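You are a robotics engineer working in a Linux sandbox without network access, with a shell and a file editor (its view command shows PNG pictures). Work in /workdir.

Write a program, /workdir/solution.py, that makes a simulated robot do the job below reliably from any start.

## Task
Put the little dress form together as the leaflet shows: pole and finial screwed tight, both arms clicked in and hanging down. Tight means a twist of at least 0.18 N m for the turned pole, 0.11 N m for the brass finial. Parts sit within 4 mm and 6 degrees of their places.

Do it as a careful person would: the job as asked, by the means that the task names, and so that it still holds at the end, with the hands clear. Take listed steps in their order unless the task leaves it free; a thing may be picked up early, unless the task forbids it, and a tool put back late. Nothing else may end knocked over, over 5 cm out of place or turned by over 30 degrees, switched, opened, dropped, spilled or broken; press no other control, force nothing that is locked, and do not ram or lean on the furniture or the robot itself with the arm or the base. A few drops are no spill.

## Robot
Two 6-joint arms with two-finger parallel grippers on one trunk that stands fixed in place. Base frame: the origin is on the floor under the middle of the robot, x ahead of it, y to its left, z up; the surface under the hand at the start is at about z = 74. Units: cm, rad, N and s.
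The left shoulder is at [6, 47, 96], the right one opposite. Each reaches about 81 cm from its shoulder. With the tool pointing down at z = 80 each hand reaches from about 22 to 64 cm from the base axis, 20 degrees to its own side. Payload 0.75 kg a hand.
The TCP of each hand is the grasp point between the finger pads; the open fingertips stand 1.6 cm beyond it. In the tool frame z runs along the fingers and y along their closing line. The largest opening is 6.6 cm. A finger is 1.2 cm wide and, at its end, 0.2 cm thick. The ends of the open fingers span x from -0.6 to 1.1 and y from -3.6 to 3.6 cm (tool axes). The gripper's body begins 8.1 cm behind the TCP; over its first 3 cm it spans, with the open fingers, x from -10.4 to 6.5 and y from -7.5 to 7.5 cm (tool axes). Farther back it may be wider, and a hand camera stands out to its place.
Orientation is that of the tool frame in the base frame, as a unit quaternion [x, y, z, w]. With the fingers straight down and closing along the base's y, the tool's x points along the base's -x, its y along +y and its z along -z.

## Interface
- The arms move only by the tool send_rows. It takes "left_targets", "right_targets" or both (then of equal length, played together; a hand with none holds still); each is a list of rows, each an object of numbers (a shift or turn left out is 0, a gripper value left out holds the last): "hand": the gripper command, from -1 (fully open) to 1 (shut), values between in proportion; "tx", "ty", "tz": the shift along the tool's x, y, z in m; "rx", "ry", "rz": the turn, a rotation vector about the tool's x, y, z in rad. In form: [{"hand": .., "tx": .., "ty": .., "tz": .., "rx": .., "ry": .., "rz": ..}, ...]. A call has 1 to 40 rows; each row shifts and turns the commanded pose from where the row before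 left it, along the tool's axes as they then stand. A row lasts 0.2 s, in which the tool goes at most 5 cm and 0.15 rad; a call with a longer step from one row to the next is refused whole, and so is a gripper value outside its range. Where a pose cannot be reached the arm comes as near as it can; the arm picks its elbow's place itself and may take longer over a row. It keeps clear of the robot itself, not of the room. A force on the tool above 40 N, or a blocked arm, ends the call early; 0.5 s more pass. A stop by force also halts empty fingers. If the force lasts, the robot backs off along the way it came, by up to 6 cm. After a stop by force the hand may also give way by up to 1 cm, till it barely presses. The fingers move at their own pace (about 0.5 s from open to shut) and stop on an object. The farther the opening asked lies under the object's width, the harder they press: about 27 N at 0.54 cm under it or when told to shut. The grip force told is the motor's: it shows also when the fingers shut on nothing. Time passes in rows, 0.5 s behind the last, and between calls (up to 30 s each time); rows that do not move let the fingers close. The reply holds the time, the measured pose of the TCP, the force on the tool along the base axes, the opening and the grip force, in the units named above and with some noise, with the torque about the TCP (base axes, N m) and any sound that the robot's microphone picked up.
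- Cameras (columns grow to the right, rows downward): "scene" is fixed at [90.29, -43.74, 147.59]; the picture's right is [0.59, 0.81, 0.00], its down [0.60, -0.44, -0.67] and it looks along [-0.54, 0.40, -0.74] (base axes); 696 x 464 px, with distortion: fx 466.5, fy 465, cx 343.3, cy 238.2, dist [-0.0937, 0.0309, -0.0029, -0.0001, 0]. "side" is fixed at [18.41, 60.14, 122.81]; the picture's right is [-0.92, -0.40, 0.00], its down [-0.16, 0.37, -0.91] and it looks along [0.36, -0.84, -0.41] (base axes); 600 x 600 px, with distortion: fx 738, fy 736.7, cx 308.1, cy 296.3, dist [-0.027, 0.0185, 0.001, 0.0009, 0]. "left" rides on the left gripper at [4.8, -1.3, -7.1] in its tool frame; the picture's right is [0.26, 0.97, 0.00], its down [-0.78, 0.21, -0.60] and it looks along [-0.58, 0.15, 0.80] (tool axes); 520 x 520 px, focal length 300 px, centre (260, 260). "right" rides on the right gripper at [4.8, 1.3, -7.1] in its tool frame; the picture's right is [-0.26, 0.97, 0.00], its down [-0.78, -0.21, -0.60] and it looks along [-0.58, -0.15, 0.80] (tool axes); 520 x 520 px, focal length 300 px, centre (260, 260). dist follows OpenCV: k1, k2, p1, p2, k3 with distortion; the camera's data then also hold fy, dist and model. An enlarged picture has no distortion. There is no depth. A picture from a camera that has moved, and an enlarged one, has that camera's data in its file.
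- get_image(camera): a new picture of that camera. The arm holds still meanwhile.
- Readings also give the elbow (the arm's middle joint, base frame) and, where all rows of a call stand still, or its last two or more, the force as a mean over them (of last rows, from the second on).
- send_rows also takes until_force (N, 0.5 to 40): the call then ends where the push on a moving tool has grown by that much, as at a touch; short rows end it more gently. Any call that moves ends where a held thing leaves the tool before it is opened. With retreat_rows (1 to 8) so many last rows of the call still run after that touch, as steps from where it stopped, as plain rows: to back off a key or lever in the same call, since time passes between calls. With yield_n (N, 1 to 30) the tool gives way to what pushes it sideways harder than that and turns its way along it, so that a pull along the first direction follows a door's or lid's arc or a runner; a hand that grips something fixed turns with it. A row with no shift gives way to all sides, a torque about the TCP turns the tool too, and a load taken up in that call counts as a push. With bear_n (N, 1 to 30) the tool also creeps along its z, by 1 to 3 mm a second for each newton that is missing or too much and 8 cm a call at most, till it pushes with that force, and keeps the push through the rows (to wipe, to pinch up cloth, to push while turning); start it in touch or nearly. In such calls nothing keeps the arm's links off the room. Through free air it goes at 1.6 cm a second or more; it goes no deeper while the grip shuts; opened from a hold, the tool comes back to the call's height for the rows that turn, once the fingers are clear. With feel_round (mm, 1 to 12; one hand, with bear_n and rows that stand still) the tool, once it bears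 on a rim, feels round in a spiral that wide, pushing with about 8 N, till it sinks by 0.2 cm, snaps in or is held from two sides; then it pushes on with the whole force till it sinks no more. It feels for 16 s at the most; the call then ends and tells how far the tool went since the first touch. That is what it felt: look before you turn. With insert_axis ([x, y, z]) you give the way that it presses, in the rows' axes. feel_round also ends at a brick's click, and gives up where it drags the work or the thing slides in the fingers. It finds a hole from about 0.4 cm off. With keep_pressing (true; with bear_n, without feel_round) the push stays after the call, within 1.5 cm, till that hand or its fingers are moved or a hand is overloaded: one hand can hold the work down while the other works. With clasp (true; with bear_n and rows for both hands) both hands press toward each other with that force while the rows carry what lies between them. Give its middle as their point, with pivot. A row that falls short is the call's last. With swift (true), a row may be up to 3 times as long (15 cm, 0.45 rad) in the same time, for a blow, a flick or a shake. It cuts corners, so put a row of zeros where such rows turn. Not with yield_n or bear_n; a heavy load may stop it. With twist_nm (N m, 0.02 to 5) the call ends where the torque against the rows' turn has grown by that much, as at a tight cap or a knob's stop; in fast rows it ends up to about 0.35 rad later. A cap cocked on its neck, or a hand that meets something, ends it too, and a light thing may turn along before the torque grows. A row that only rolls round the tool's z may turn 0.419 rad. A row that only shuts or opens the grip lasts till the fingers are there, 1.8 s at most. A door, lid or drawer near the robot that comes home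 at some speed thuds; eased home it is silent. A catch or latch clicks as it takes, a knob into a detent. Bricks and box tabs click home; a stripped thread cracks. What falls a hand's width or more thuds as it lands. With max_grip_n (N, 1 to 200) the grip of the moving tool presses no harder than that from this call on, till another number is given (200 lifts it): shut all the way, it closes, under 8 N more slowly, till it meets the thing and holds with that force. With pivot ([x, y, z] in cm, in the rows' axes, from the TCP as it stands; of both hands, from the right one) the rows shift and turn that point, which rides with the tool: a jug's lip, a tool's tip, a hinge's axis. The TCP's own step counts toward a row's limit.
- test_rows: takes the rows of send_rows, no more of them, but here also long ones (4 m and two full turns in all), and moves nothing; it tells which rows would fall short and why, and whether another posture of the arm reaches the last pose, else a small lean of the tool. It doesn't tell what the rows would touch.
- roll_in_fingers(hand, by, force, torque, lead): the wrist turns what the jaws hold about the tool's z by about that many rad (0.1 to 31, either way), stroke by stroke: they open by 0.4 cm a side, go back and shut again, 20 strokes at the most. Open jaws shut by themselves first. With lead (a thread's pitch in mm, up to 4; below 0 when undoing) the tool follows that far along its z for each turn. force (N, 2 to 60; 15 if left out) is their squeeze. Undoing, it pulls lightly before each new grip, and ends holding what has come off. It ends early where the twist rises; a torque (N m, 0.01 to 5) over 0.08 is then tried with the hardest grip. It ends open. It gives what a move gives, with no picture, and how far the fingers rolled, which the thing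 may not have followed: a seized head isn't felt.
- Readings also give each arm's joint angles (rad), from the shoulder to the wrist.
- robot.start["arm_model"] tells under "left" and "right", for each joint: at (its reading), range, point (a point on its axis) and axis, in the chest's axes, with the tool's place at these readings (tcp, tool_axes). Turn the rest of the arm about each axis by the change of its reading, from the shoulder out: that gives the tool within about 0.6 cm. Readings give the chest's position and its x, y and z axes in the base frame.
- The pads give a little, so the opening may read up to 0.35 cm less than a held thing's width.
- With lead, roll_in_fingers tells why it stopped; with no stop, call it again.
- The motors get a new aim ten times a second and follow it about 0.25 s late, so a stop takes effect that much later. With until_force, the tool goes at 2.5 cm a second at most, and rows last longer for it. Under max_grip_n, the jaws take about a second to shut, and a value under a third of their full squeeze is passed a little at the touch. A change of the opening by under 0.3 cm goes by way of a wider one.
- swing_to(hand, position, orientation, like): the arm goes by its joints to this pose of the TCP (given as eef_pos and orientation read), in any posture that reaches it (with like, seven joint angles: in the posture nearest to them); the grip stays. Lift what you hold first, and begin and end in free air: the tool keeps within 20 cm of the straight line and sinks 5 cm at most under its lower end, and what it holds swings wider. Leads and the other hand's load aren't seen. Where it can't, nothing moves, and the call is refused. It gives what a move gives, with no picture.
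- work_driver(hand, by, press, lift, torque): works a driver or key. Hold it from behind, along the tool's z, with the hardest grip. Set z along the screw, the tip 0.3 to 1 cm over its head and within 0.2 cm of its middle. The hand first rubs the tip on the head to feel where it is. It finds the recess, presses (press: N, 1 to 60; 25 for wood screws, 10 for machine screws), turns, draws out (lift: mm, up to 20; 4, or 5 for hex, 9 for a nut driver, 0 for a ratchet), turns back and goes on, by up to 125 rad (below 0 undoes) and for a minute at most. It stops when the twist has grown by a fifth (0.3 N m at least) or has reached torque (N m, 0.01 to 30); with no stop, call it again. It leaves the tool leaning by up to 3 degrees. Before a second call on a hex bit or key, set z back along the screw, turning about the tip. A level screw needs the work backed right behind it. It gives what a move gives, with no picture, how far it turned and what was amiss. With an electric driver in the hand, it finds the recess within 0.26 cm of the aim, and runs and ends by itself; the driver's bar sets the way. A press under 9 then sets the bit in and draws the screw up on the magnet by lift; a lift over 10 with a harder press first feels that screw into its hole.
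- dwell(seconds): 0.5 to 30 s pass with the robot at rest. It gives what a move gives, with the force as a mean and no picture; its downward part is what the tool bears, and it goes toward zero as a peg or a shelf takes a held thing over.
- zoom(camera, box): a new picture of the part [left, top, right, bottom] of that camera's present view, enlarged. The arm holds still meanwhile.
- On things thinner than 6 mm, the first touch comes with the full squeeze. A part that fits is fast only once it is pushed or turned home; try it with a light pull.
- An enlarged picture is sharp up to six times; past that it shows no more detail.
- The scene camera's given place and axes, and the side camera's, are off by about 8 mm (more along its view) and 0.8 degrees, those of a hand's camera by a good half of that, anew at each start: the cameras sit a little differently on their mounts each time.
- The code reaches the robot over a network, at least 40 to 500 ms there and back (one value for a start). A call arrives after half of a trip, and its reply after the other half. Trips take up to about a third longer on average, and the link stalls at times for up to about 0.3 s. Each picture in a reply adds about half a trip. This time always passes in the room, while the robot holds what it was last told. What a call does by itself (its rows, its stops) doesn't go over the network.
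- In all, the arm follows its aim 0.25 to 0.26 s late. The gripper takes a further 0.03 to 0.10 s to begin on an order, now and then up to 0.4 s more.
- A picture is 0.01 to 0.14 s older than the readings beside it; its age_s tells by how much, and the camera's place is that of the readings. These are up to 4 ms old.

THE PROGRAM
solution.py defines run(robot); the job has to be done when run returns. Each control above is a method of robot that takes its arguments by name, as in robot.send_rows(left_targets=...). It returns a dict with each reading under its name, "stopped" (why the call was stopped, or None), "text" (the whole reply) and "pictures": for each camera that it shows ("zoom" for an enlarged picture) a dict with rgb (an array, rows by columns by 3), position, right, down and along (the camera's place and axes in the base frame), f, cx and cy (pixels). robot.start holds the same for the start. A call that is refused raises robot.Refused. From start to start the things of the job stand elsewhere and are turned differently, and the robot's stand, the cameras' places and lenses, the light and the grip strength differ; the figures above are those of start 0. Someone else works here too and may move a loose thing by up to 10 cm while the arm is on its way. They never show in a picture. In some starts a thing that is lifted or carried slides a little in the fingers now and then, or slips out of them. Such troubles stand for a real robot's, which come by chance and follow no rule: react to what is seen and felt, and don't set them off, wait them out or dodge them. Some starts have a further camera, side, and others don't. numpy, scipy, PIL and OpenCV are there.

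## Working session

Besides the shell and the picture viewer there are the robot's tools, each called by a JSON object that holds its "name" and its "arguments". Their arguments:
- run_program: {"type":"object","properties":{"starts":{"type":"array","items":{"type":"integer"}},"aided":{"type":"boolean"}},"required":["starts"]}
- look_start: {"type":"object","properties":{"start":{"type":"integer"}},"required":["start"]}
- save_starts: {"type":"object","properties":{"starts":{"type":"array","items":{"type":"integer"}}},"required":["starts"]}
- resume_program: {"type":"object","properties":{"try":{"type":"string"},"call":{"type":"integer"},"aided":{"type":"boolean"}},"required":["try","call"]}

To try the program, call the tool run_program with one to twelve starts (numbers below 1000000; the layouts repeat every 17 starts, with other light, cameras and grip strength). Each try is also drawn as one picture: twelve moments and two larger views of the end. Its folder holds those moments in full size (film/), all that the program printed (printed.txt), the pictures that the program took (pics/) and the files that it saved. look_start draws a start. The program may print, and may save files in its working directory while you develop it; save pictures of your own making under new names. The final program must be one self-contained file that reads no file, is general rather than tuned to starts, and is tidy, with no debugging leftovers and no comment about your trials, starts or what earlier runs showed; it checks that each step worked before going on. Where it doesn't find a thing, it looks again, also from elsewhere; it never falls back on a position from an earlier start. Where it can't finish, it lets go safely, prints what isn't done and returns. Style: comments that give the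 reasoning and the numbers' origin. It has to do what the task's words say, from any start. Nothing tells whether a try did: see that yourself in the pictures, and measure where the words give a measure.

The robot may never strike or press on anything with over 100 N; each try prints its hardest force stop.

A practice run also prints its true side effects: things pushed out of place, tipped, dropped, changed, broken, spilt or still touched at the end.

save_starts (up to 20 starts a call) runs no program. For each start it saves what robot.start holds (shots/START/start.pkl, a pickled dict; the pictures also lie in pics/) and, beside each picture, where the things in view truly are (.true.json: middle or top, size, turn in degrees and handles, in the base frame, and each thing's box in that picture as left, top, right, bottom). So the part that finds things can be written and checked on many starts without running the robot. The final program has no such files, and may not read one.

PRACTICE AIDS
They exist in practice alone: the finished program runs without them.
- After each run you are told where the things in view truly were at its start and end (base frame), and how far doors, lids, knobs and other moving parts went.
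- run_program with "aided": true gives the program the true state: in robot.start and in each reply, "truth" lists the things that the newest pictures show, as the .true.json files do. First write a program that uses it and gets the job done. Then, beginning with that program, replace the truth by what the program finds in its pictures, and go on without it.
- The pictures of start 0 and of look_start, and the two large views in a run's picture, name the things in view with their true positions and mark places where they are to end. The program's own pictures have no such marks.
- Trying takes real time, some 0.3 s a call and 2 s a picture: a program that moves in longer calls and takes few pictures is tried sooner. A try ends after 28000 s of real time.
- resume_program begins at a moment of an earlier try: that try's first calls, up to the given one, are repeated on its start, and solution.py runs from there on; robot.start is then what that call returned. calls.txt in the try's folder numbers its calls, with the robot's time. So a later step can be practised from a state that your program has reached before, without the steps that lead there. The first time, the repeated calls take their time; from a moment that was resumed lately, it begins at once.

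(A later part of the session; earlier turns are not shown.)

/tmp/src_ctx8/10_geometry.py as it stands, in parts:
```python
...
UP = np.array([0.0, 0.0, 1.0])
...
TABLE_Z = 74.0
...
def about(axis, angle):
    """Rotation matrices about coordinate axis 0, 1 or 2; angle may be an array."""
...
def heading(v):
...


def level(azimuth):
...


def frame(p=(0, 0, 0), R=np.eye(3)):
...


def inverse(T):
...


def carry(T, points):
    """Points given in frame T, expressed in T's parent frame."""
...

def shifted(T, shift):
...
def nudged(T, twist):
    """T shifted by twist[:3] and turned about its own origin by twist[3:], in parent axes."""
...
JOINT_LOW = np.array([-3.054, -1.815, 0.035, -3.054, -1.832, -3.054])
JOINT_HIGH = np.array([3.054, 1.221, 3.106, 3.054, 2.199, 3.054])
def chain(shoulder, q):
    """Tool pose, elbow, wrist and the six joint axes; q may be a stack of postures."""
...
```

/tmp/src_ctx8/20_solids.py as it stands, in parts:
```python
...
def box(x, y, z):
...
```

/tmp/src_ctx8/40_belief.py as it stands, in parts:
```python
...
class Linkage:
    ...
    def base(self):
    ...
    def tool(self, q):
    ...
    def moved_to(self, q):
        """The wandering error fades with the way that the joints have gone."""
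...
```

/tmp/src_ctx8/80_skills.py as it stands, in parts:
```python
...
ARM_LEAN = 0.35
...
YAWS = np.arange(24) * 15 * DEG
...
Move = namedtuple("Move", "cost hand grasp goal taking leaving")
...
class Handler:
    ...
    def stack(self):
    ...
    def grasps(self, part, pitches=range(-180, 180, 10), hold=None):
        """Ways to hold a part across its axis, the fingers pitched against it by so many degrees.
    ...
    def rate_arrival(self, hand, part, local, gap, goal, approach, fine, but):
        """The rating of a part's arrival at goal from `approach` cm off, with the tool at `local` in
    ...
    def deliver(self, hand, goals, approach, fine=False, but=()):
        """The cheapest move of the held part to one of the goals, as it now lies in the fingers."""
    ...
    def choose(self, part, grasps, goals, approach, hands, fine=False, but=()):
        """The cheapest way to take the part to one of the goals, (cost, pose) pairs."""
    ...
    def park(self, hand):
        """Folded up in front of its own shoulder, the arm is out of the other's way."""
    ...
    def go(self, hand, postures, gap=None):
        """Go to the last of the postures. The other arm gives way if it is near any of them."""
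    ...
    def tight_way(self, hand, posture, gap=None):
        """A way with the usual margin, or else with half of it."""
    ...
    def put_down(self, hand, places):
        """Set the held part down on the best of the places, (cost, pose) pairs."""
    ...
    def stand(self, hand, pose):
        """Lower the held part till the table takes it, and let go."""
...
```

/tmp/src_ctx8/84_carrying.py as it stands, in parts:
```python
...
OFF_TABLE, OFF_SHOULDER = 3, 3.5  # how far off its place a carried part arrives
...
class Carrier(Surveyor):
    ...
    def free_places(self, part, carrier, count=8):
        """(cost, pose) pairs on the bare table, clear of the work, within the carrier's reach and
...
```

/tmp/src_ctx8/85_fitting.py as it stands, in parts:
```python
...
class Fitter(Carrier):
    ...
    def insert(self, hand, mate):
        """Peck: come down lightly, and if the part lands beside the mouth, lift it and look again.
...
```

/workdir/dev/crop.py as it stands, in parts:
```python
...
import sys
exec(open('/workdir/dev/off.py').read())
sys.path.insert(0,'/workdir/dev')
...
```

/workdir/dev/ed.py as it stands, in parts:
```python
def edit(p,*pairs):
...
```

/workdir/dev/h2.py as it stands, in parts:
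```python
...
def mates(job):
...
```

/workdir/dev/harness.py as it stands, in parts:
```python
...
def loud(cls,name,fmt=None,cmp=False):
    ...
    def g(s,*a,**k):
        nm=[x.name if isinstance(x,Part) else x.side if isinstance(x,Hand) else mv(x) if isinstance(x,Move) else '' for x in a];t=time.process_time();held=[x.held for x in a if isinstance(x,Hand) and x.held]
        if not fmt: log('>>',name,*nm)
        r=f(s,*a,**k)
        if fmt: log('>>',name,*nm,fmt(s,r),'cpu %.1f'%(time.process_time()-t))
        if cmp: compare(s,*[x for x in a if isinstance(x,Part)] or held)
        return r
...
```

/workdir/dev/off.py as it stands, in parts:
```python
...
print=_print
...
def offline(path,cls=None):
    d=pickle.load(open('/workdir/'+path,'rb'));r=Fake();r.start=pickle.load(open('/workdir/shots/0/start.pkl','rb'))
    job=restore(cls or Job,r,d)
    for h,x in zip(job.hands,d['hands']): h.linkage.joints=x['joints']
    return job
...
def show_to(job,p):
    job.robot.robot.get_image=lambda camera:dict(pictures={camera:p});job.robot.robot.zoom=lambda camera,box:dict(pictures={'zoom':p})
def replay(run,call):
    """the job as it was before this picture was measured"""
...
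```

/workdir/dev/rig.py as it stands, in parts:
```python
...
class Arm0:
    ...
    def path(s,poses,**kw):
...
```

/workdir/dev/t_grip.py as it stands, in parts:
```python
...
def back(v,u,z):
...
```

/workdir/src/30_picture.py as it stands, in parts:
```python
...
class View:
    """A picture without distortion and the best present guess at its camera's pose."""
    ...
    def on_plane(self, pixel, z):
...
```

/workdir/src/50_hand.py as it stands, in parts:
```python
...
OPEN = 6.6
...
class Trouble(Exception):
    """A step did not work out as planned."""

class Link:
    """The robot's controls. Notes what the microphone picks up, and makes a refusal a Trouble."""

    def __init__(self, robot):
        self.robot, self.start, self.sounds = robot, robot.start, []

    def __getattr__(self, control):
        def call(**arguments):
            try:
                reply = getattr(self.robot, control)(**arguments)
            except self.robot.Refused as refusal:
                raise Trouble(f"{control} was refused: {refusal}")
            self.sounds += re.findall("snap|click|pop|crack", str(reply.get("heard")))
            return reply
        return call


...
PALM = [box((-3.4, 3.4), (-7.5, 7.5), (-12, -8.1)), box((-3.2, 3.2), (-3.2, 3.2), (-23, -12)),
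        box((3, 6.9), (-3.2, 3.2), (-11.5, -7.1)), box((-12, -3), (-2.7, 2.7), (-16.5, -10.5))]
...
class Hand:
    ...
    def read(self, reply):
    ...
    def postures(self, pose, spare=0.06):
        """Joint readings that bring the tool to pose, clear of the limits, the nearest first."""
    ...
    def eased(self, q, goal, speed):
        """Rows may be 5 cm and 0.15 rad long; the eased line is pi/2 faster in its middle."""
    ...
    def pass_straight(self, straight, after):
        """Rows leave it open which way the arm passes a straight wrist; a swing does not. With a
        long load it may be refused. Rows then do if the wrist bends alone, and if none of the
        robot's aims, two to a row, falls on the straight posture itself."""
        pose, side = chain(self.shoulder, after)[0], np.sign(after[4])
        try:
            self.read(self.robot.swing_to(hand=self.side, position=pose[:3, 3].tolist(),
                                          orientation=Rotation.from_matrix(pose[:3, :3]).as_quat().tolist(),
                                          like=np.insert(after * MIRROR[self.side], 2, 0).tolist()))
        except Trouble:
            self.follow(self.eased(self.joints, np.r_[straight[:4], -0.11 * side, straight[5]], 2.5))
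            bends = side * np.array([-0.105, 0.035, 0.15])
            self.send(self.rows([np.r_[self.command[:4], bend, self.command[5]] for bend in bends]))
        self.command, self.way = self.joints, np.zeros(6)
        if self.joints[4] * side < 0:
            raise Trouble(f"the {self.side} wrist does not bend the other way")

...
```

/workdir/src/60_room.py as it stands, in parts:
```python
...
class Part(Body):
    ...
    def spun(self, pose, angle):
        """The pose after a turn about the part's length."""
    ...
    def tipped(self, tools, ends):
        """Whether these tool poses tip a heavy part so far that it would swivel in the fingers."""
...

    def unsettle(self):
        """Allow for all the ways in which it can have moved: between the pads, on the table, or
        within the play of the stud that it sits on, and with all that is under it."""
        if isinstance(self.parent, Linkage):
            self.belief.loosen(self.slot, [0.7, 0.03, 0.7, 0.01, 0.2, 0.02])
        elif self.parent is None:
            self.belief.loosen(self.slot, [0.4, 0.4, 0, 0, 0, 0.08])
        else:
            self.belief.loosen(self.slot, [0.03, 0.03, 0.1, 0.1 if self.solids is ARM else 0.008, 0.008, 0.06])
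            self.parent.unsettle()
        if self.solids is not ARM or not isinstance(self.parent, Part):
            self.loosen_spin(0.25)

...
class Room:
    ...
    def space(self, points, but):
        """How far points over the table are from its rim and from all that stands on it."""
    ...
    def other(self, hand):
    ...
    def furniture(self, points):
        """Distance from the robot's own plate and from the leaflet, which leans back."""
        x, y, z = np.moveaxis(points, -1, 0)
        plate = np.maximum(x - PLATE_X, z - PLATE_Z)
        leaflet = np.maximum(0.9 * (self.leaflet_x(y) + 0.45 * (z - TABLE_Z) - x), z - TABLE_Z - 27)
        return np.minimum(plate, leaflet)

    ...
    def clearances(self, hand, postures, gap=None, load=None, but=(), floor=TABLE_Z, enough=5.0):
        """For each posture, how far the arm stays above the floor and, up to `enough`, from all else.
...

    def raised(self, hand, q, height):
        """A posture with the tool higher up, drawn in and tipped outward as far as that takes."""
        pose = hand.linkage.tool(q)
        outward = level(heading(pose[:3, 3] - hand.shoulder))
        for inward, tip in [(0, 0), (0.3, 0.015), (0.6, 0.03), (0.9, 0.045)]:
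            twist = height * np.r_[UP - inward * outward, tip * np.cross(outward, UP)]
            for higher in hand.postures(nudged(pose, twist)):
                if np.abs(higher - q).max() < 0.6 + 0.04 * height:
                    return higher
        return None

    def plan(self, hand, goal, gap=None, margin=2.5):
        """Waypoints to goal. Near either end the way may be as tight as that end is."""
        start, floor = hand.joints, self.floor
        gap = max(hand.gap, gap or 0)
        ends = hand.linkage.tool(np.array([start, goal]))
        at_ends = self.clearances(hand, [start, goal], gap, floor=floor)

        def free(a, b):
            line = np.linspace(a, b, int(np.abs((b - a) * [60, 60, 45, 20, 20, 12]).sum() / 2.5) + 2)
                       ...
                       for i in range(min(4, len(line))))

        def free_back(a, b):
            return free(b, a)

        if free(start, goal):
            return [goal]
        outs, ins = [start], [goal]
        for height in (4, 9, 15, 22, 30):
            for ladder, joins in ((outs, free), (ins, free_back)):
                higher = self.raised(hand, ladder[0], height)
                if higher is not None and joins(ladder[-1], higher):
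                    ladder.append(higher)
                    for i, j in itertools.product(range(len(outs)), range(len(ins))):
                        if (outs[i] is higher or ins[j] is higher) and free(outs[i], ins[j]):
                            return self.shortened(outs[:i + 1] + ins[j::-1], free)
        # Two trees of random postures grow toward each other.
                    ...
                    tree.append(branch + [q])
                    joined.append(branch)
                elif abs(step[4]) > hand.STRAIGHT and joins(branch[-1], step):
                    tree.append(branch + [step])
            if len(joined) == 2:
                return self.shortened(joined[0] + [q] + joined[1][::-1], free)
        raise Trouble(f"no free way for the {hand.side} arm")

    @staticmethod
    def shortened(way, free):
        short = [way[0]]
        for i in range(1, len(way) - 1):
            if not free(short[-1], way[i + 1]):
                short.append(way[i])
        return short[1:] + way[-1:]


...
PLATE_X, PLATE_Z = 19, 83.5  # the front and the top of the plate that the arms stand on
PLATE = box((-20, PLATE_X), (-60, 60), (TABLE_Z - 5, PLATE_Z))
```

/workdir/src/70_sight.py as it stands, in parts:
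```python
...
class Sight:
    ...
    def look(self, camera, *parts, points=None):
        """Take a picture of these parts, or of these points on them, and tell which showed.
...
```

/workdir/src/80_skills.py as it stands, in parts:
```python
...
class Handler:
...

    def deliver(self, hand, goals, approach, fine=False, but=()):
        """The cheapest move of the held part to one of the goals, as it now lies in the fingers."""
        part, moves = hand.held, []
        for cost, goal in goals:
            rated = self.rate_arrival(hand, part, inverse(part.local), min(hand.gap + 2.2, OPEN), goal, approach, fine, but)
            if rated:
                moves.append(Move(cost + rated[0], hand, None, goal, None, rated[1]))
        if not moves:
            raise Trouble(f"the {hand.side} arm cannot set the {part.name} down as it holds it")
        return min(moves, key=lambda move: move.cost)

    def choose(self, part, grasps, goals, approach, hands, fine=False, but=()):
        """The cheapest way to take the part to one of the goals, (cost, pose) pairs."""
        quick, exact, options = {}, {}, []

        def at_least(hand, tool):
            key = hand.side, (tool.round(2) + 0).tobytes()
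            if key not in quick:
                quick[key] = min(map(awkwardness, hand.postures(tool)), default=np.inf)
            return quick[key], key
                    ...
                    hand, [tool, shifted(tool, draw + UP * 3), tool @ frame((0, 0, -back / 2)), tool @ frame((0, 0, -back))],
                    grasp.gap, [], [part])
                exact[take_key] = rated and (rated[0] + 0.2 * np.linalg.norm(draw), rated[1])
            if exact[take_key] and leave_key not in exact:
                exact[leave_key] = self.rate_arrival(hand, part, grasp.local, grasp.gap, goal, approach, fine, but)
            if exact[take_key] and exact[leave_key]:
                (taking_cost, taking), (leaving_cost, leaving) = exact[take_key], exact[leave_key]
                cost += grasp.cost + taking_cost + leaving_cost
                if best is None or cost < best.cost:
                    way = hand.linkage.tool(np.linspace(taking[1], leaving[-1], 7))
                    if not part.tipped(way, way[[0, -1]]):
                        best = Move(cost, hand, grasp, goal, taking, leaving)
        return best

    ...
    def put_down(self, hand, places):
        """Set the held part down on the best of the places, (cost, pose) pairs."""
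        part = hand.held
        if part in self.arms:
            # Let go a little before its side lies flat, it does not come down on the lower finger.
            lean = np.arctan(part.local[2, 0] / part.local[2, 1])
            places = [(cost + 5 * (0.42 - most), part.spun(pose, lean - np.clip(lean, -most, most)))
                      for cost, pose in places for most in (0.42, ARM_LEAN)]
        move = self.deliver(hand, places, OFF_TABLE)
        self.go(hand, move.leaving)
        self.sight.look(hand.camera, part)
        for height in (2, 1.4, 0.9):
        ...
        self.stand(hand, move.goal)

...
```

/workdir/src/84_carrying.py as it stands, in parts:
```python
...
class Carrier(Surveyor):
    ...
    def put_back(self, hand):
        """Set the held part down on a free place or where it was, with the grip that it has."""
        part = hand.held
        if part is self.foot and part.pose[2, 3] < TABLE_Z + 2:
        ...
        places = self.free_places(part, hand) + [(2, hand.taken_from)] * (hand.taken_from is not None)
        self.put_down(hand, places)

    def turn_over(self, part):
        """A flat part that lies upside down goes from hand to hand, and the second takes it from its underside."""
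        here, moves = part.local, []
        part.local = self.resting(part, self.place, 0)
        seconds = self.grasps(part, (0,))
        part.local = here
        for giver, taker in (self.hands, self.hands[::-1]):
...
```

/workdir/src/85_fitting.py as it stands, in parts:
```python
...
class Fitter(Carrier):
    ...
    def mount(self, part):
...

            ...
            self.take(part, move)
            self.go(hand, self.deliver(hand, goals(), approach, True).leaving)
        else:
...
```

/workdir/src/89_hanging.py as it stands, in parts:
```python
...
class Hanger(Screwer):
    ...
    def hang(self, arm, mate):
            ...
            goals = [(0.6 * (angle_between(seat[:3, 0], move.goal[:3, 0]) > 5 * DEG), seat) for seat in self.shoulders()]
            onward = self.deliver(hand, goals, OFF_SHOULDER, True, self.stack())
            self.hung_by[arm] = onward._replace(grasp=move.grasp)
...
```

```bash
cd /workdir; dev/lg 044_start109 452 466 200; grep -h "leant" runs/*/log.txt | sort | uniq -c | sort -rn | head; grep -l "leant" runs/*/log.txt; python3 - <<'E'
import cv2,numpy as np
a=cv2.imread('/workdir/start0/pics/000_scene.png');b=cv2.imread('/workdir/start0/pics/000_side.png')
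b=cv2.resize(b,(464,464));cv2.imwrite('/tmp/s.png',np.hstack([a,b]))
E
```

```text
452 v452_left f1432 finial 0.87/1/1.0
453  l feed 32.18 4.04 77.35 F -1 2 2.3
454  l feed 32.24 3.93 77.01 F -3 4 2.0
455  l feed 32.33 3.77 76.67 F -2 3 2.2
456  l feed 32.48 3.77 76.43 F -1 4 1.8
457  l feed 32.41 3.88 76.33 F 1 -1 1.3
458  l grip1 32.42 3.89 76.31 F -0 1 4.3 gap 2.34 25.8
459  l follow8 32.29 4.05 78.81 F -1 0 -1.7
460 v460_left f1054 finial 0.94/0/1.0
462 TEXT send_rows the head leant on something, up to 5 N [('the head leant on something, up to 5 N', '')]
463  l follow113 38.92 18.25 110.71 F -2 3 -3.2 q [-0.71  0.16  1.22 -0.04  1.6   0.04]
464 v464_left f503 finial 0.87/0/0.9, torso 0.92/4/0.7 d[ 0.08 -0.02 -0.11], cap 0.91/0/0.8
465  r follow30 35.00 8.24 110.11 F -2 -1 -0.3 q [ 1.03  0.35  1.22  0.27  0.66 -0.28]
465 >> aim right    True cpu 0.2
466 v466_right f975 torso 0.90/1/0.2 d[ 0.08  0.04 -0.08], cap 0.85/1/0.9, finial 0.88/2/0.5 d[ 0.02 -0.11  0.12]
466 >> insert left 
      1 462 TEXT send_rows the head leant on something, up to 5 N [('the head leant on something, up to 5 N', '')]
runs/044_start109/log.txt
```

View /tmp/s.png

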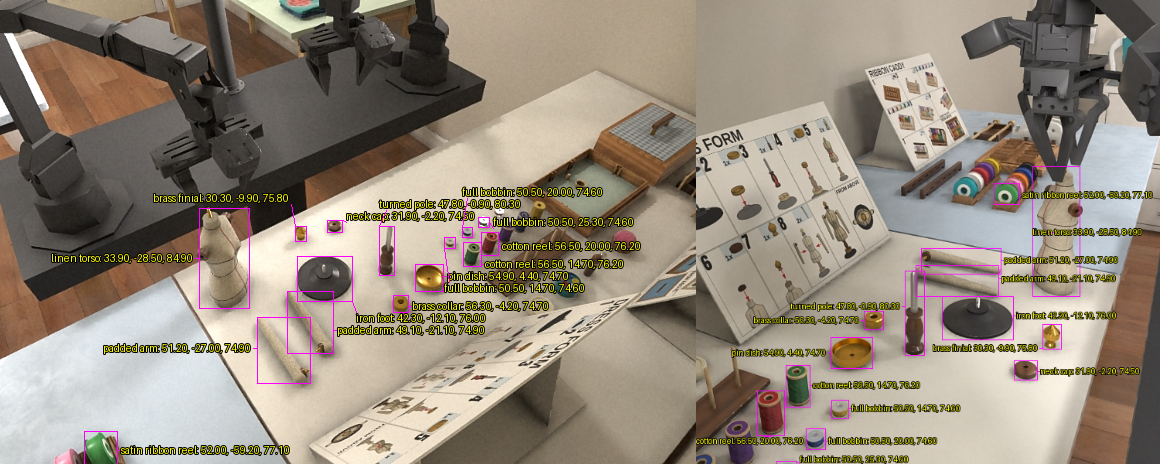

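```bash
cd /workdir; cat > /tmp/t13.py <<'E'
import sys;exec(open('/workdir/dev/off.py').read())
d=pickle.load(open('/workdir/shots/0/start.pkl','rb'));v=View(d['pictures']['scene'])
print('mast foot',v.on_plane(np.array([229,88.]),83.5),v.on_plane(np.array([215,88.]),83.5),v.on_plane(np.array([245,88.]),83.5))
for run,call,name,row in (('044_start103',434,'finial',57),('044_start104',358,'cap',54),('044_start105',511,'finial',51),('044_start109',460,'finial',-1),('042_start61',368,'cap',52),('042_start61',444,'finial',51)):
    job,cam,first=replay(run,call);h=job.left;part=h.held;job.sight.look(cam,part)
    job.right.linkage.moved_to(np.array([0.27,-0.47,1.91,0.03,1.35,-0.03]))
    mate=job.mates[part]
    goals=[(0, mate.base.pose @ mate.seat @ frame(R=about(2, yaw))) for yaw in YAWS]
    m=job.deliver(h,goals,mate.entry+2,True)
    way=job.tight_way(h,m.leaving[-1])
    q=h.joints;path=[]
    for g in way: path+=h.eased(q,g,2.5);q=g
    print(run,len(path),np.array(way).round(2).tolist())
    for i,q in enumerate(path):
        T,e,w,_=chain(h.shoulder,q)
        pts=np.vstack([carry(T,s.corners) for s in PALM]+[T[:3,3]])
        k=np.argmin(np.hypot(pts[:,0],pts[:,1]))
        if (row<0 and i%6==0) or abs(i+2-row)<1: print('  ',i+2,T[:3,3].round(0),e.round(0),w.round(0),pts[k].round(0))
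E
python3 /tmp/t13.py 2>&1 | grep -vE '^(v[0-9]|>>)'; python3 - <<'E'
import pickle
d=pickle.load(open('/workdir/shots/0/start.pkl','rb'));print([k for k in d]);print({k:v for k,v in d['arm_model'].items() if k not in('left','right')})
E
```

```text
mast foot [-17.424  -2.198  83.5  ] [-19.589  -5.168  83.5  ] [-14.95    1.196  83.5  ]
044_start103 109 [[-1.96, -0.02, 0.68, -0.38, 1.02, -0.03], [-0.81, 0.18, 1.2, -0.08, 1.62, 0.24]]
   57 [-16.   8. 147.] [  4.  41. 126.] [ -3.  23. 149.] [ -4.   9. 149.]
044_start104 112 [[-1.96, -0.05, 0.77, 0.03, 0.74, -0.94], [-0.79, -0.18, 1.8, -0.04, 0.83, 0.04]]
   54 [ -7.  -2. 144.] [  4.  39. 126.] [ -3.  18. 145.] [  2.   5. 141.]
044_start105 110 [[-1.97, 0.01, 0.61, -0.31, 1.01, -0.64], [-0.84, 0.16, 1.22, -0.04, 1.53, -0.12]]
   51 [-12.   1. 143.] [  3.  38. 125.] [ -3.  18. 147.] [  2.   4. 151.]
044_start109 108 [[-1.92, -0.08, 0.81, -0.35, 0.95, -0.12], [-0.72, 0.18, 1.2, -0.02, 1.6, 0.03]]
   2 [32.  4. 79.] [ 18.  27. 116.] [31.  7. 98.] [23.  5. 90.]
   8 [31.  2. 80.] [ 17.  27. 117.] [ 30.   6. 100.] [22.  4. 92.]
   14 [29. -2. 85.] [ 15.  28. 118.] [ 27.   4. 104.] [20.  1. 96.]
   20 [24. -6. 92.] [ 13.  29. 120.] [ 23.   2. 110.] [ 15.  -2. 103.]
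   26 [ 17. -10. 102.] [ 10.  30. 121.] [ 17.   1. 118.] [  9.  -3. 111.]
   32 [  9. -11. 113.] [  7.  33. 123.] [ 10.   3. 127.] [  1.  -1. 121.]
   38 [ -0.  -9. 125.] [  6.  36. 125.] [  4.   8. 135.] [  0.  -0. 134.]
   44 [ -7.  -3. 134.] [  5.  39. 126.] [  0.  14. 141.] [  2.  -0. 148.]
   50 [-11.   3. 141.] [  5.  42. 126.] [ -1.  19. 145.] [ -0.   5. 144.]
   56 [-13.   7. 146.] [  5.  43. 126.] [ -2.  23. 148.] [ -2.   9. 147.]
   62 [-14.   9. 147.] [  5.  44. 126.] [ -2.  25. 149.] [ -2.  10. 148.]
   68 [-12.   7. 146.] [  5.  43. 126.] [ -1.  24. 148.] [ -1.   9. 147.]
   74 [ -6.   3. 141.] [  5.  42. 126.] [  2.  21. 146.] [ -6.   3. 141.]
   80 [  3.  -0. 134.] [  6.  41. 126.] [  7.  17. 144.] [  3.  -0. 134.]
   86 [ 16.   0. 126.] [  8.  40. 126.] [ 15.  14. 140.] [  9.   2. 136.]
   92 [ 27.   5. 119.] [ 10.  39. 125.] [ 24.  15. 136.] [ 17.   8. 125.]
   98 [ 34.  11. 114.] [ 13.  39. 125.] [ 31.  17. 133.] [ 24.  13. 125.]
   104 [ 38.  16. 111.] [ 14.  40. 125.] [ 35.  19. 131.] [ 29.  15. 123.]
042_start61 107 [[-2.05, -0.07, 0.79, -0.24, 0.98, -0.8], [-0.86, 0.16, 1.23, -0.01, 1.55, -0.09]]
   52 [-16.   6. 143.] [  4.  42. 126.] [ -5.  22. 147.] [ -1.   7. 149.]
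042_start61 109 [[-2.03, -0.03, 0.7, -0.28, 1.0, -0.49], [-0.86, 0.18, 1.18, 0.0, 1.59, -0.09]]
   51 [-15.   4. 143.] [  3.  40. 126.] [ -4.  21. 147.] [ -2.   6. 153.]
['stopped', 'text', 't', 'left_eef_pos', 'left_orientation', 'left_wrist_force', 'left_moment', 'left_finger_gap', 'left_grasp_force', 'left_joint angles', 'left_elbow', 'right_eef_pos', 'right_orientation', 'right_wrist_force', 'right_moment', 'right_finger_gap', 'right_grasp_force', 'right_joint angles', 'right_elbow', 'chest position', 'chest axes', 'pictures', 'arm_model']
{}
```

```bash
cd /workdir; grep -H "out of reach" runs/03[4-9]*/log.txt runs/04*/log.txt | grep -v "meet the robot's body" | cut -c1-250; grep -h "TEXT" runs/04[234]*/log.txt | sed -E 's/^[0-9]+ //; s/[0-9]+(\.[0-9]+)?/N/g; s/\[\(.*//' | cut -c1-170 | sort | uniq -c | sort -rn | head -30; dev/lg 044_start104 440 475 150 | grep -v " feed "
```

```text
runs/043_start42/log.txt:376 TEXT send_rows left hand out of reach, approached as far as the arm can: row 9 (row 9: the arm is stretched; short by 3.5 cm and 0.087 rad) []
     44 TEXT send_rows stopped in row N (left hand): the torque grew by the amount asked; the commanded pose is now the measured one 
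     35 TEXT send_rows heard: snap 
     10 TEXT send_rows left hand out of reach, approached as far as the arm can: row N (row N: the arm would meet the robot's body; short by N cm and N rad) []
      3 TEXT send_rows stopped in row N (left hand): the held thing left the tool; the commanded pose is now the measured one 
      1 TEXT send_rows the head leant on something, up to N N 
      1 TEXT send_rows left hand out of reach, approached as far as the arm can: row N (row N: the arm is stretched; short by N cm and N rad) []
      1 TEXT send_rows heard: thud | stopped in row N (right hand): the held thing left the tool; the commanded pose is now the measured one 
      1 TEXT send_rows heard: thud 
446  l grip1 36.12 -3.02 76.48 F -3 5 1.9 gap 2.38 20.6
447  l follow8 36.10 -2.79 78.77 F 3 -5 -2.2
448  l follow5 36.08 -3.00 79.36 F 4 -8 -0.9
449 v449_left f952 finial 0.40/2/0.3 d[ 0.15 -0.13  0.1 ]
449 v449_left f952 finial 0.43/0/0.3 d[ 0.22 -0.14  0.03]
450 TEXT send_rows stopped in row 1 (left hand): the held thing left the tool; the commanded pose is now the measured one [('stopped in row 1 (left ha
450  l follow42 35.97 -2.93 79.35 F -1 2 -0.1 q [-1.05  0.92  1.01  0.11  1.09 -0.61]
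450 PRINT Step 7, the finial, screwed tight: the left arm was stopped: stopped in row 1 (left hand): the held thing left the tool; the commanded pose 
450 >> recover
450 >> free_hand left
452  l relax1 36.14 -3.01 79.38 F 2 -2 -0.2
453  l grip1 36.21 -3.10 79.39 F 2 -4 0.5 gap 1.6 0.1
454  l follow8 35.56 -2.31 83.63 F 0 -0 -1.2
454 >> free_hand right
456  r relax1 32.64 -39.40 110.31 F 1 0 0.2
457  r grip1 32.63 -39.40 110.31 F 1 -1 0.1 gap 6.08 0.0
457 >> look_round
458  l follow37 32.95 38.50 110.91 F 2 -1 1.3 q [-0.27 -0.48  1.92 -0.04  1.34  0.03]
459 v459_scene f869 foot 1.01/0/0.6, dish 0.91/1/0.8, torso 0.97/0/0.3, pole 0.84/0/0.3
460 v460_side f977 foot 1.01/0/0.5, dish 0.93/0/0.8, torso 0.97/3/0.9, pole 0.87/0/0.5, cap 0.87/1/0.9, arm 0.96/0/1.0, arm 0.95/0/1.0
461  l follow12 29.84 26.68 103.15 F 0 -0 -0.4 q [-0.64 -0.2   1.9  -0.08  1.36  0.09]
461 >> aim left      True cpu 0.1
462 v462_left f300 foot 1.01/1/0.4, dish 0.86/1/0.6, torso 0.90/3/0.8 d[ 0.04 -0.05 -0.1 ], cap 0.89/1/0.9
462 >> find brass finial  True cpu 3.5
462 == STEP 7 7, the finial, screwed tight t 809.7 real 976 cpu 78
463 v463_scene f869 foot 1.01/0/0.6, dish 0.90/1/0.8, torso 0.97/0/0.4, pole 0.84/0/0.3, finial 0.82/0/0.7
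464 v464_side f977 foot 1.01/0/0.5, dish 0.93/0/0.8, torso 0.97/2/0.9, pole 0.85/0/0.5, cap 0.92/1/0.9, finial 1.00/0/1.0, arm 0.96/0/1.0, arm 0.94/0/
464 >> arrange brass finial  left cost 0.6 pitch 10 -> [ 36.  15. 106.] cpu 1.6
464 >> take brass finial left cost 0.6 pitch 10 -> [ 36.  15. 106.]
466  l follow48 35.57 -1.75 81.15 F -3 5 -0.4 q [-1.06  0.87  1.03  0.15  1.15 -0.89]
467 v467_left f1545 finial 0.71/1/1.0
468  l follow5 35.31 -1.80 80.86 F 4 -8 -1.0
469  l grip1 35.33 -1.73 80.75 F 4 -6 -1.6 gap 4.6 0.1
470  l follow7 35.70 -2.17 79.06 F 0 1 0.3
471 v471_left f1393 finial 0.76/1/1.0
```

```bash
cd /workdir; cat > /tmp/e4.py <<'E'
import sys; sys.path.insert(0,'/workdir/dev')
from ed import edit
edit('src/50_hand.py',
('''class Link:
    """The robot's controls. Notes what the microphone picks up, and makes a refusal a Trouble."""
''','''class NoWay(Trouble):
    """No way was found, so the arm has not moved."""


class Link:
    """The robot's controls. Notes what the microphone picks up, and makes a refusal a Trouble.
    A row that is out of reach ends its call, so that counts as a stop."""
'''),
('''            return reply
        return call''','''            if "out of reach" in reply["text"] and not reply["stopped"]:
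                reply = {**reply, "stopped": "a row was out of reach"}
            return reply
        return call'''))
edit('src/60_room.py',
('''        """Distance from the robot's own plate and from the leaflet, which leans back."""
        x, y, z = np.moveaxis(points, -1, 0)
        plate = np.maximum(x - PLATE_X, z - PLATE_Z)
''','''        """Distance from the robot's own plate and mast, and from the leaflet, which leans back."""
        x, y, z = np.moveaxis(points, -1, 0)
        robot = np.minimum(np.maximum(x - PLATE_X, z - PLATE_Z), np.maximum(x - MAST_X, np.abs(y) - MAST_Y))
'''),
('return np.minimum(plate, leaflet)','return np.minimum(robot, leaflet)'),
(('    def raised(self','    def plan('),'''    def raised(self, hand, q, height, aside=0.0):
        """A posture with the tool higher up, drawn in and tipped outward as far as that takes."""
        pose = hand.linkage.tool(q)
        outward = level(heading(pose[:3, 3] - hand.shoulder))
        for inward, tip in [(0, 0), (0.3, 0.015), (0.6, 0.03), (0.9, 0.045)]:
            twist = height * np.r_[UP + aside - inward * outward, tip * np.cross(outward, UP)]
            for higher in hand.postures(nudged(pose, twist)):
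                if np.abs(higher - q).max() < 0.6 + 0.04 * height:
                    return higher
        return None

    def rungs(self, hand, q, height, gap):
        """Postures a step higher, the roomiest first: straight up where nothing is near, else aslant."""
        asides = [0.0] + [length * level(k * np.pi / 4) for length in (0.5, 1.2) for k in range(8)]
        rungs = [higher for higher in (self.raised(hand, q, height, aside) for aside in asides) if higher is not None]
        room = self.clearances(hand, rungs, gap, enough=4)[1] if rungs else np.zeros(0)
        return [rungs[i] for i in np.argsort(0.02 * np.arange(len(rungs)) - room)]

'''),
(('        for height in (4, 9, 15, 22, 30):','    @staticmethod\n    def shortened'),'''        for height in (4, 4, 5, 6, 6, 7):
            for ladder, joins in ((outs, free), (ins, free_back)):
                higher = next((q for q in self.rungs(hand, ladder[-1], height, gap) if joins(ladder[-1], q)), None)
                if higher is not None:
                    ladder.append(higher)
                    for i, j in itertools.product(range(len(outs)), range(len(ins))):
                        if (outs[i] is higher or ins[j] is higher) and free(outs[i], ins[j]):
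                            return self.shortened(outs[:i + 1] + ins[j::-1], free)
        # Two trees of random postures grow toward each other, first from close by.
        random, trees = np.random.default_rng(0), [[outs[:i + 1] for i in range(len(outs))],
                                                   [ins[:i + 1] for i in range(len(ins))]]
        for spread in np.linspace(0.15, 0.5, 150):
            q = outs[-1] + (ins[-1] - outs[-1]) * random.random() + ([0, -0.5, 0, 0, 0, 0] + random.normal(size=6)) * spread
            q = np.clip(q, JOINT_LOW + [0.1, 0.1, 0.5, 0.1, 0.1, 0.1], JOINT_HIGH - 0.1)
            q[4] = np.copysign(max(abs(q[4]), hand.STRAIGHT), q[4])
            joined = []
            for tree, joins in zip(trees, (free, free_back)):
                branch = min(tree, key=lambda b: np.abs(b[-1] - q).sum())
                step = branch[-1] + (q - branch[-1]) * 0.15
                if joins(branch[-1], q):
                    tree.append(branch + [q])
                    joined.append(branch)
                elif abs(step[4]) > hand.STRAIGHT and joins(branch[-1], step):
                    tree.append(branch + [step])
            if len(joined) == 2:
                return self.shortened(joined[0] + [q] + joined[1][::-1], free)
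        raise NoWay(f"no free way for the {hand.side} arm")

'''),
('''PLATE = box(''','''MAST_X, MAST_Y = 5, 15  # the mast between the arms, and the head that hangs forward from it, lie within these
PLATE = box('''))
edit('src/70_sight.py',('''                except Trouble:
                    ways_tried''','''                except NoWay:
                    ways_tried'''))
edit('src/80_skills.py',
(('    def deliver(self','    def choose('),'''    def deliveries(self, hand, goals, approach, fine=False, but=()):
        """Moves of the held part to the goals, as it now lies in the fingers; the cheapest first."""
        part, moves = hand.held, []
        for cost, goal in goals:
            rated = self.rate_arrival(hand, part, inverse(part.local), min(hand.gap + 2.2, OPEN), goal, approach, fine, but)
            if rated:
                cost += rated[0] + 3 * part.tipped_between(hand, hand.joints, rated[1][-1])
                moves.append(Move(cost + 0.02 * np.abs(rated[1][-1] - hand.joints).sum(), hand, None, goal, None, rated[1]))
        if not moves:
            raise NoWay(f"the {hand.side} arm cannot set the {part.name} down as it holds it")
        return sorted(moves, key=lambda move: move.cost)

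    def bring(self, hand, moves):
        """Go to where the first of the moves begins for which there is a way, and return that move.
        Moves that are much like one without a way are left out."""
        for _ in range(4):
            try:
                self.go(hand, moves[0].leaving)
                return moves[0]
            except NoWay:
                moves = [move for move in moves if np.abs(move.leaving[-1] - moves[0].leaving[-1]).max() > 0.3]
            if not moves:
                break
        raise NoWay(f"no free way for the {hand.side} arm")

'''),
('''                if best is None or cost < best.cost:
                    way = hand.linkage.tool(np.linspace(taking[1], leaving[-1], 7))
                    if not part.tipped(way, way[[0, -1]]):
                        best = Move(cost, hand, grasp, goal, taking, leaving)
''','''                if (best is None or cost < best.cost) and not part.tipped_between(hand, taking[1], leaving[-1]):
                    best = Move(cost, hand, grasp, goal, taking, leaving)
'''),
('''        except Trouble:
            if not other.shut:
                self.park(other)''','''        except NoWay:
            if not other.shut:
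                self.park(other)'''),
('''        except Trouble:
            return self.room.plan(hand, posture, gap, 1.2)''','''        except NoWay:
            return self.room.plan(hand, posture, gap, 1.2)'''),
('''        move = self.deliver(hand, places, OFF_TABLE)
        self.go(hand, move.leaving)
''','''        move = self.bring(hand, self.deliveries(hand, places, OFF_TABLE))
'''))
edit('src/60_room.py',('''    def unsettle(self):''','''    def tipped_between(self, hand, start, end):
        tools = hand.linkage.tool(np.linspace(start, end, 7))
        return bool(self.tipped(tools, tools[[0, -1]]))

    def unsettle(self):'''))
edit('src/85_fitting.py',('self.go(hand, self.deliver(hand, goals(), approach, True).leaving)','self.bring(hand, self.deliveries(hand, goals(), approach, True))'))
edit('src/89_hanging.py',('self.deliver(hand, goals, OFF_SHOULDER, True, self.stack())','self.deliveries(hand, goals, OFF_SHOULDER, True, self.stack())[0]'))
edit('src/84_carrying.py',
('''        """Set the held part down on a free place or where it was, with the grip that it has."""''','''        """Set the held part down on a free place or where it was, with the grip that it has.
        If there is no way to either, it is lowered where it is, provided that the table is bare there."""'''),
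('''        self.put_down(hand, places)

    def turn_over''','''        try:
            self.put_down(hand, places)
        except NoWay:
            if self.room.space(part.corners, [part]).min() == 0:
                raise
            self.stand(hand, shifted(part.pose, UP * (TABLE_Z - carry(part.pose, part.points)[:, 2].min())))

    def turn_over'''))
E
python3 /tmp/e4.py; grep -n "deliver\b\|deliver(" src/*.py dev/*.py
cat > /tmp/t14.py <<'E'
import sys;exec(open('/workdir/dev/off.py').read())
def show(run,job,h,moves):
    t=time.time()
    for m in moves[:1]:
        try: way=job.tight_way(h,m.leaving[-1])
        except Trouble as e: print('X',run,e,time.time()-t);continue
        q=h.joints;path=[]
        for g in way: path+=h.eased(q,g,2.5);q=g
        T=chain(h.shoulder,np.array(path))[0][:,:3,3]
        print('X',run,'rows',len(path),'cpu %.1f'%(time.time()-t),'minx %.0f maxz %.0f'%(T[:,0].min(),T[:,2].max()),'clear',job.room.clearances(h,path)[1].min().round(1),h.linkage.tool(np.array([h.joints]+way))[:,:3,3].round(0).tolist())
for run,call in (('044_start103',434),('044_start104',358),('044_start105',511),('044_start109',460),('042_start61',368),('042_start61',444),('044_start102',336)):
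    job,cam,first=replay(run,call);h=[x for x in job.hands if x.held][0];part=h.held;job.sight.look(cam,part)
    job.room.other(h).linkage.moved_to(np.array([0.27*(1 if h is job.left else -1),-0.47,1.91,0.03,1.35,-0.03]))
    mate=job.mates[part]
    goals=[(0, mate.base.pose @ mate.seat @ frame(R=about(2, yaw))) for yaw in YAWS]
    show(run,job,h,job.deliveries(h,goals,mate.entry+2,True))
job,cam,first=replay('044_start108',88)
h=job.left;part=h.held;job.sight.look(cam,part)
job.right.linkage.moved_to(np.array([0.28,-0.47,1.91,0.02,1.33,-0.02]))
places=job.free_places(part,h)
lean = np.arctan(part.local[2, 0] / part.local[2, 1])
places = [(cost + 5 * (0.42 - most), part.spun(pose, lean - np.clip(lean, -most, most))) for cost, pose in places for most in (0.42, ARM_LEAN)]
show('108',job,h,job.deliveries(h,places,OFF_TABLE))
job,cam,first=replay('044_start103',401)
job.sight.look(cam,job.finial)
h=job.left;part=job.finial
job.right.linkage.moved_to(np.array([0.27,-0.47,1.91,0.03,1.35,-0.03]))
mate=job.mates[part]
goals=[(0, mate.base.pose @ mate.seat @ frame(R=about(2, yaw))) for yaw in YAWS]
m=job.choose(part,job.grasps(part),goals,mate.entry+2,job.hands,True)
show('103a',job,h,[m._replace(leaving=m.taking)])
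E
python3 /tmp/t14.py 2>&1 | grep -vE '^(v[0-9]|>>)'
```

```text
dev/e8.py:31:            job.put_down(arm,job.deliver(h,sorted(goals,key=lambda g:g[0])[:3],3))
Traceback (most recent call last):
  File "/tmp/t14.py", line 12, in <module>
    job,cam,first=replay(run,call);h=[x for x in job.hands if x.held][0];part=h.held;job.sight.look(cam,part)
                                                                                     ~~~~~~~~~~~~~~^^^^^^^^^^
  File "/workdir/src/70_sight.py", line 124, in look
    view = self.snap(camera, points, 0.6 + 2.5 * max(self.doubt(p, camera) for p in parts))
  File "/workdir/src/70_sight.py", line 29, in snap
    picture = self.robot.zoom(camera=name, box=box_)["pictures"]["zoom"]
              ~~~~~~~~~~~~~~~^^^^^^^^^^^^^^^^^^^^^^^
  File "/workdir/src/50_hand.py", line 30, in call
    if "out of reach" in reply["text"] and not reply["stopped"]:
                         ~~~~~^^^^^^^^
KeyError: 'text'
```

```bash
cd /workdir; sed -i "s/dict(pictures={camera:p})/dict(pictures={camera:p},text='',stopped=None)/; s/dict(pictures={'zoom':p})/dict(pictures={'zoom':p},text='',stopped=None)/" dev/off.py; python3 /tmp/t14.py 2>&1 | grep -vE '^(v[0-9]|>>)'; cat dev/mock.py
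```

```text
X 044_start103 rows 37 cpu 0.5 minx 29 maxz 119 clear 2.0 [[34.0, -1.0, 79.0], [29.0, -4.0, 87.0], [35.0, 14.0, 119.0], [35.0, 14.0, 111.0]]
X 044_start104 rows 37 cpu 0.6 minx 36 maxz 118 clear 0.7 [[47.0, 1.0, 79.0], [44.0, -2.0, 87.0], [35.0, 16.0, 118.0], [35.0, 16.0, 110.0]]
X 044_start105 rows 36 cpu 0.5 minx 35 maxz 119 clear 2.0 [[38.0, -0.0, 79.0], [36.0, -2.0, 92.0], [36.0, 14.0, 119.0], [36.0, 14.0, 111.0]]
X 044_start109 rows 31 cpu 0.3 minx 32 maxz 115 clear 2.0 [[32.0, 4.0, 79.0], [32.0, -1.0, 87.0], [39.0, 18.0, 115.0], [39.0, 18.0, 111.0]]
X 042_start61 rows 36 cpu 0.7 minx 27 maxz 119 clear 1.5 [[29.0, 3.0, 79.0], [27.0, -0.0, 92.0], [35.0, 14.0, 118.0], [35.0, 14.0, 110.0]]
X 042_start61 rows 31 cpu 0.6 minx 28 maxz 115 clear 2.0 [[32.0, -0.0, 79.0], [29.0, -2.0, 92.0], [35.0, 14.0, 115.0], [35.0, 14.0, 111.0]]
X 044_start102 rows 44 cpu 0.2 minx 34 maxz 114 clear 2.0 [[34.0, -30.0, 96.0], [34.0, -30.0, 100.0], [35.0, 13.0, 115.0], [35.0, 13.0, 111.0]]
X 108 rows 76 cpu 0.5 minx 29 maxz 87 clear 1.1 [[50.0, -5.0, 79.0], [50.0, -0.0, 87.0], [29.0, 5.0, 87.0], [29.0, 0.0, 79.0]]
X 103a rows 45 cpu 0.6 minx 33 maxz 122 clear 1.9 [[33.0, 17.0, 110.0], [33.0, 17.0, 123.0], [33.0, -5.0, 90.0], [33.0, -0.0, 82.0]]
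"""Kinematic mock: perfect rows, looks by geometry alone. python3 dev/mock.py START..."""
exec(open('/workdir/dev/t_col.py').read().split("if __name__")[0])
import traceback
VERB=int(__import__('os').environ.get('V',0))
class Mock:
    class Refused(Exception): pass
    def __init__(s,start):
        s.start=start;s.t=0;s.calls=0;s.pics=0
        s.q={k:np.delete(start[k+'_joint angles'],2)*MIRROR[k] for k in SHOULDER}
        for k in SHOULDER:
            P=frame(start[k+'_eef_pos'],Rotation.from_quat(start[k+'_orientation']).as_matrix())
            s.q[k]=min(solve_arm(SHOULDER[k],P),key=lambda q:np.abs(q-s.q[k]).sum())
        s.cmd={k:chain(SHOULDER[k],s.q[k])[0] for k in SHOULDER};s.gap={k:6.6 for k in SHOULDER};s.gf={k:0 for k in SHOULDER};s.strokes=0;s.mz=0
    def reply(s,stopped=None):
        r=dict(stopped=stopped,t=s.t);s.calls+=1;s.t+=.3
        for k in SHOULDER:
            P=chain(SHOULDER[k],s.q[k])[0]
            r|={k+'_eef_pos':P[:3,3],k+'_orientation':Rotation.from_matrix(P[:3,:3]).as_quat(),k+'_finger_gap':s.gap[k],k+'_grasp_force':s.gf[k],k+'_wrist_force':[0,0,0],k+'_moment':[0,0,s.mz],k+'_joint angles':np.insert(s.q[k]*MIRROR[k],2,0)}
        return r
    def dwell(s,seconds): s.t+=seconds;return s.reply()
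    def swing_to(s,hand,position,orientation,like):
        s.q[hand]=np.delete(like,2)*MIRROR[hand];s.cmd[hand]=chain(SHOULDER[hand],s.q[hand])[0];s.t+=1.5;return s.reply()
    def send_rows(s,left_targets=None,right_targets=None,twist_nm=None,**o):
        for k,rows in(('left',left_targets),('right',right_targets)):
            for row in rows or ():
                sh=np.array([row.get(a,0) for a in('tx','ty','tz')])*100;tu=np.array([row.get(a,0) for a in('rx','ry','rz')],float)
                if np.linalg.norm(sh)>5 or np.linalg.norm(tu)>(.419 if not tu[:2].any() and not sh.any() else .15): raise s.Refused('long row %s %s'%(sh,tu))
                s.cmd[k]=s.cmd[k]@frame(sh,turn(tu));qs=solve_arm(SHOULDER[k],s.cmd[k])
                if not qs: raise Exception('unreachable row')
                q=min(qs,key=lambda q:np.abs(q-s.q[k]).sum())
                if np.abs(q-s.q[k]).max()>.6: print('JUMP',k,s.q[k],q)
                # dead band
                d=q-s.q[k];s.q[k]=s.q[k]+np.sign(d)*np.maximum(np.abs(d)-Hand.BAND/2,0)
                if 'hand' in row:
                    s.gap[k]=(1-row['hand'])/2*6.6;s.gf[k]=0
                    if row['hand']==1:
                        P=chain(SHOULDER[k],s.q[k])[0]
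                        p=min(s.job.parts,key=lambda p:min(np.linalg.norm(carry(p.pose@p.solids[0].pose,UP*h[0])-carry(P,UP*.9)) for h in [HOLDS[p.name]]+ARM_HOLDS*(p.solids is ARM)))
                        s.gap[k]=HOLDS[p.name][1]-.1 if p.solids is not ARM else min([HOLDS[p.name]]+ARM_HOLDS,key=lambda h:np.linalg.norm(carry(p.pose@p.solids[0].pose,UP*h[0])-carry(P,UP*.9)))[1]-.15;s.gf[k]=27
        s.t+=.5+.2*len(left_targets or right_targets)
        if twist_nm:
            s.strokes+=1
            if s.strokes%2==0: s.mz=.4;return s.reply('twist')
        if any('hand' in r for r in left_targets or right_targets): s.mz=0
        return s.reply()
def look(s,camera,*parts,points=None):
    s.robot.robot.t+=.6;s.robot.robot.pics+=1
    v=camera.preview();out=[]
    for p in parts:
        e=Edges(v,p.solids,p.pose,s.room.screens(camera,[p]),2);n=len(e.points)
        out.append(True if n>=(20 if e.share>.25 else 60) else None)
        if VERB>1 or not out[-1] and VERB: print('      look',camera.name,p.name,n,'%.2f'%e.share,sys._getframe(1).f_code.co_name)
    return out
Sight.look=look;Sight.lies_otherwise=lambda s,p:False
_push=Hand.push
def push(s,goal,force,step=.3,gain=0):
    f=sys._getframe(1);L=f.f_locals;job=L['self']
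    if f.f_code.co_name=='stand': goal=job.tool_for(s,L['pose'])
    elif f.f_code.co_name=='mount': goal=job.offer(s,L['mate'],L['mate'].loose)
    return _push(s,goal,force,step,gain)
Hand.push=push
Hanger.press=lambda s,*a:s.robot.sounds.append('snap')
_cs=Job.check_screwed
def cs(s,part): part.local=frame(s.mates[part].seat[:3,3],part.local[:3,:3]);return _cs(s,part)
Job.check_screwed=cs
def survey(job):
    T=job.robot.robot.T
    for t in T:
        c=[p for p in job.parts if p.name==t['name'] and not p.known]
        if c: c[0].put(None,true_pose(t),[.05]*3+[.001]*3);c[0].known=True
    assert all(p.known for p in job.parts),[p.name for p in job.parts if not p.known]
    R=job.room;x,y=R.cells[:,:2].T;far=max(p.corners[:,0].max() for p in job.parts)+3;near=min(31,min(p.corners[:,0].min() for p in job.parts)-2)
    bare=(x>near)&(x<far)&(y>-36)&(y<36);cl=np.zeros(len(x),bool)
    for t in T:
        if t['name'] not in SH and t['centre'][2]<90 and max(t['size'][:2])<20: cl|=np.hypot(x-t['centre'][0],y-t['centre'][1])<max(t['size'][:2])/2+.7
    R.bare=R.as_image(bare&~cl)>0;th=R.as_image(cl&bare)>0;th[1::2]=th[:,1::2]=False
    R.clutter=np.vstack([R.cells[th.ravel()]+UP*z for z in(1.5,4.4)]);R.reaches=np.array([(far,p.centre[1]) for p in job.parts])
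    for h in job.hands: job.park(h)
Job.survey=survey
Job.look_round=Job.glance=lambda s:None
def loud(cls,name,fmt):
    f=getattr(cls,name)
    def g(s,*a,**k):
        t=time.process_time();r=f(s,*a,**k);print('   ',name,fmt(s,r,*a),'cpu %.1f'%(time.process_time()-t));return r
    setattr(cls,name,g)
def mv(m): return 'None' if m is None else '%s cost %.1f pitch %.0f -> %s'%(m.hand.side,m.cost,angle_between(-m.grasp.local[:3,2],UP)/DEG,m.goal[:3,3].round(0))
loud(Carrier,'plan_work',lambda s,r:(s.worker.side,s.place,[p.name for p in r]))
loud(Carrier,'shift',lambda s,r,p,m:(p.name,mv(m)))
loud(Carrier,'arrange',lambda s,r,p,*a:(p.name,mv(r)))
if __name__=='__main__':
  for st in sys.argv[1:]:
    r=Mock(pickle.load(open(f'/workdir/shots/{st}/start.pkl','rb')));r.T=truths(st)
    if len([t for t in r.T if t['name'] in SH])<9: r.T=truths(int(st)+17)
    job=r.job=Job(r);t0=time.process_time();print('START',st)
    for name,step in job.steps():
        try: step()
        except Trouble as e:
            print('  TROUBLE',name,e,[f.name for f in traceback.extract_tb(e.__traceback__)][2:]);break
        if VERB: print('  done',name,'t %.0f'%r.t,'cpu %.0f'%(time.process_time()-t0))
    print('  end t %.0f calls %d pics %d cpu %.0f'%(r.t,r.calls,r.pics,time.process_time()-t0))
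```

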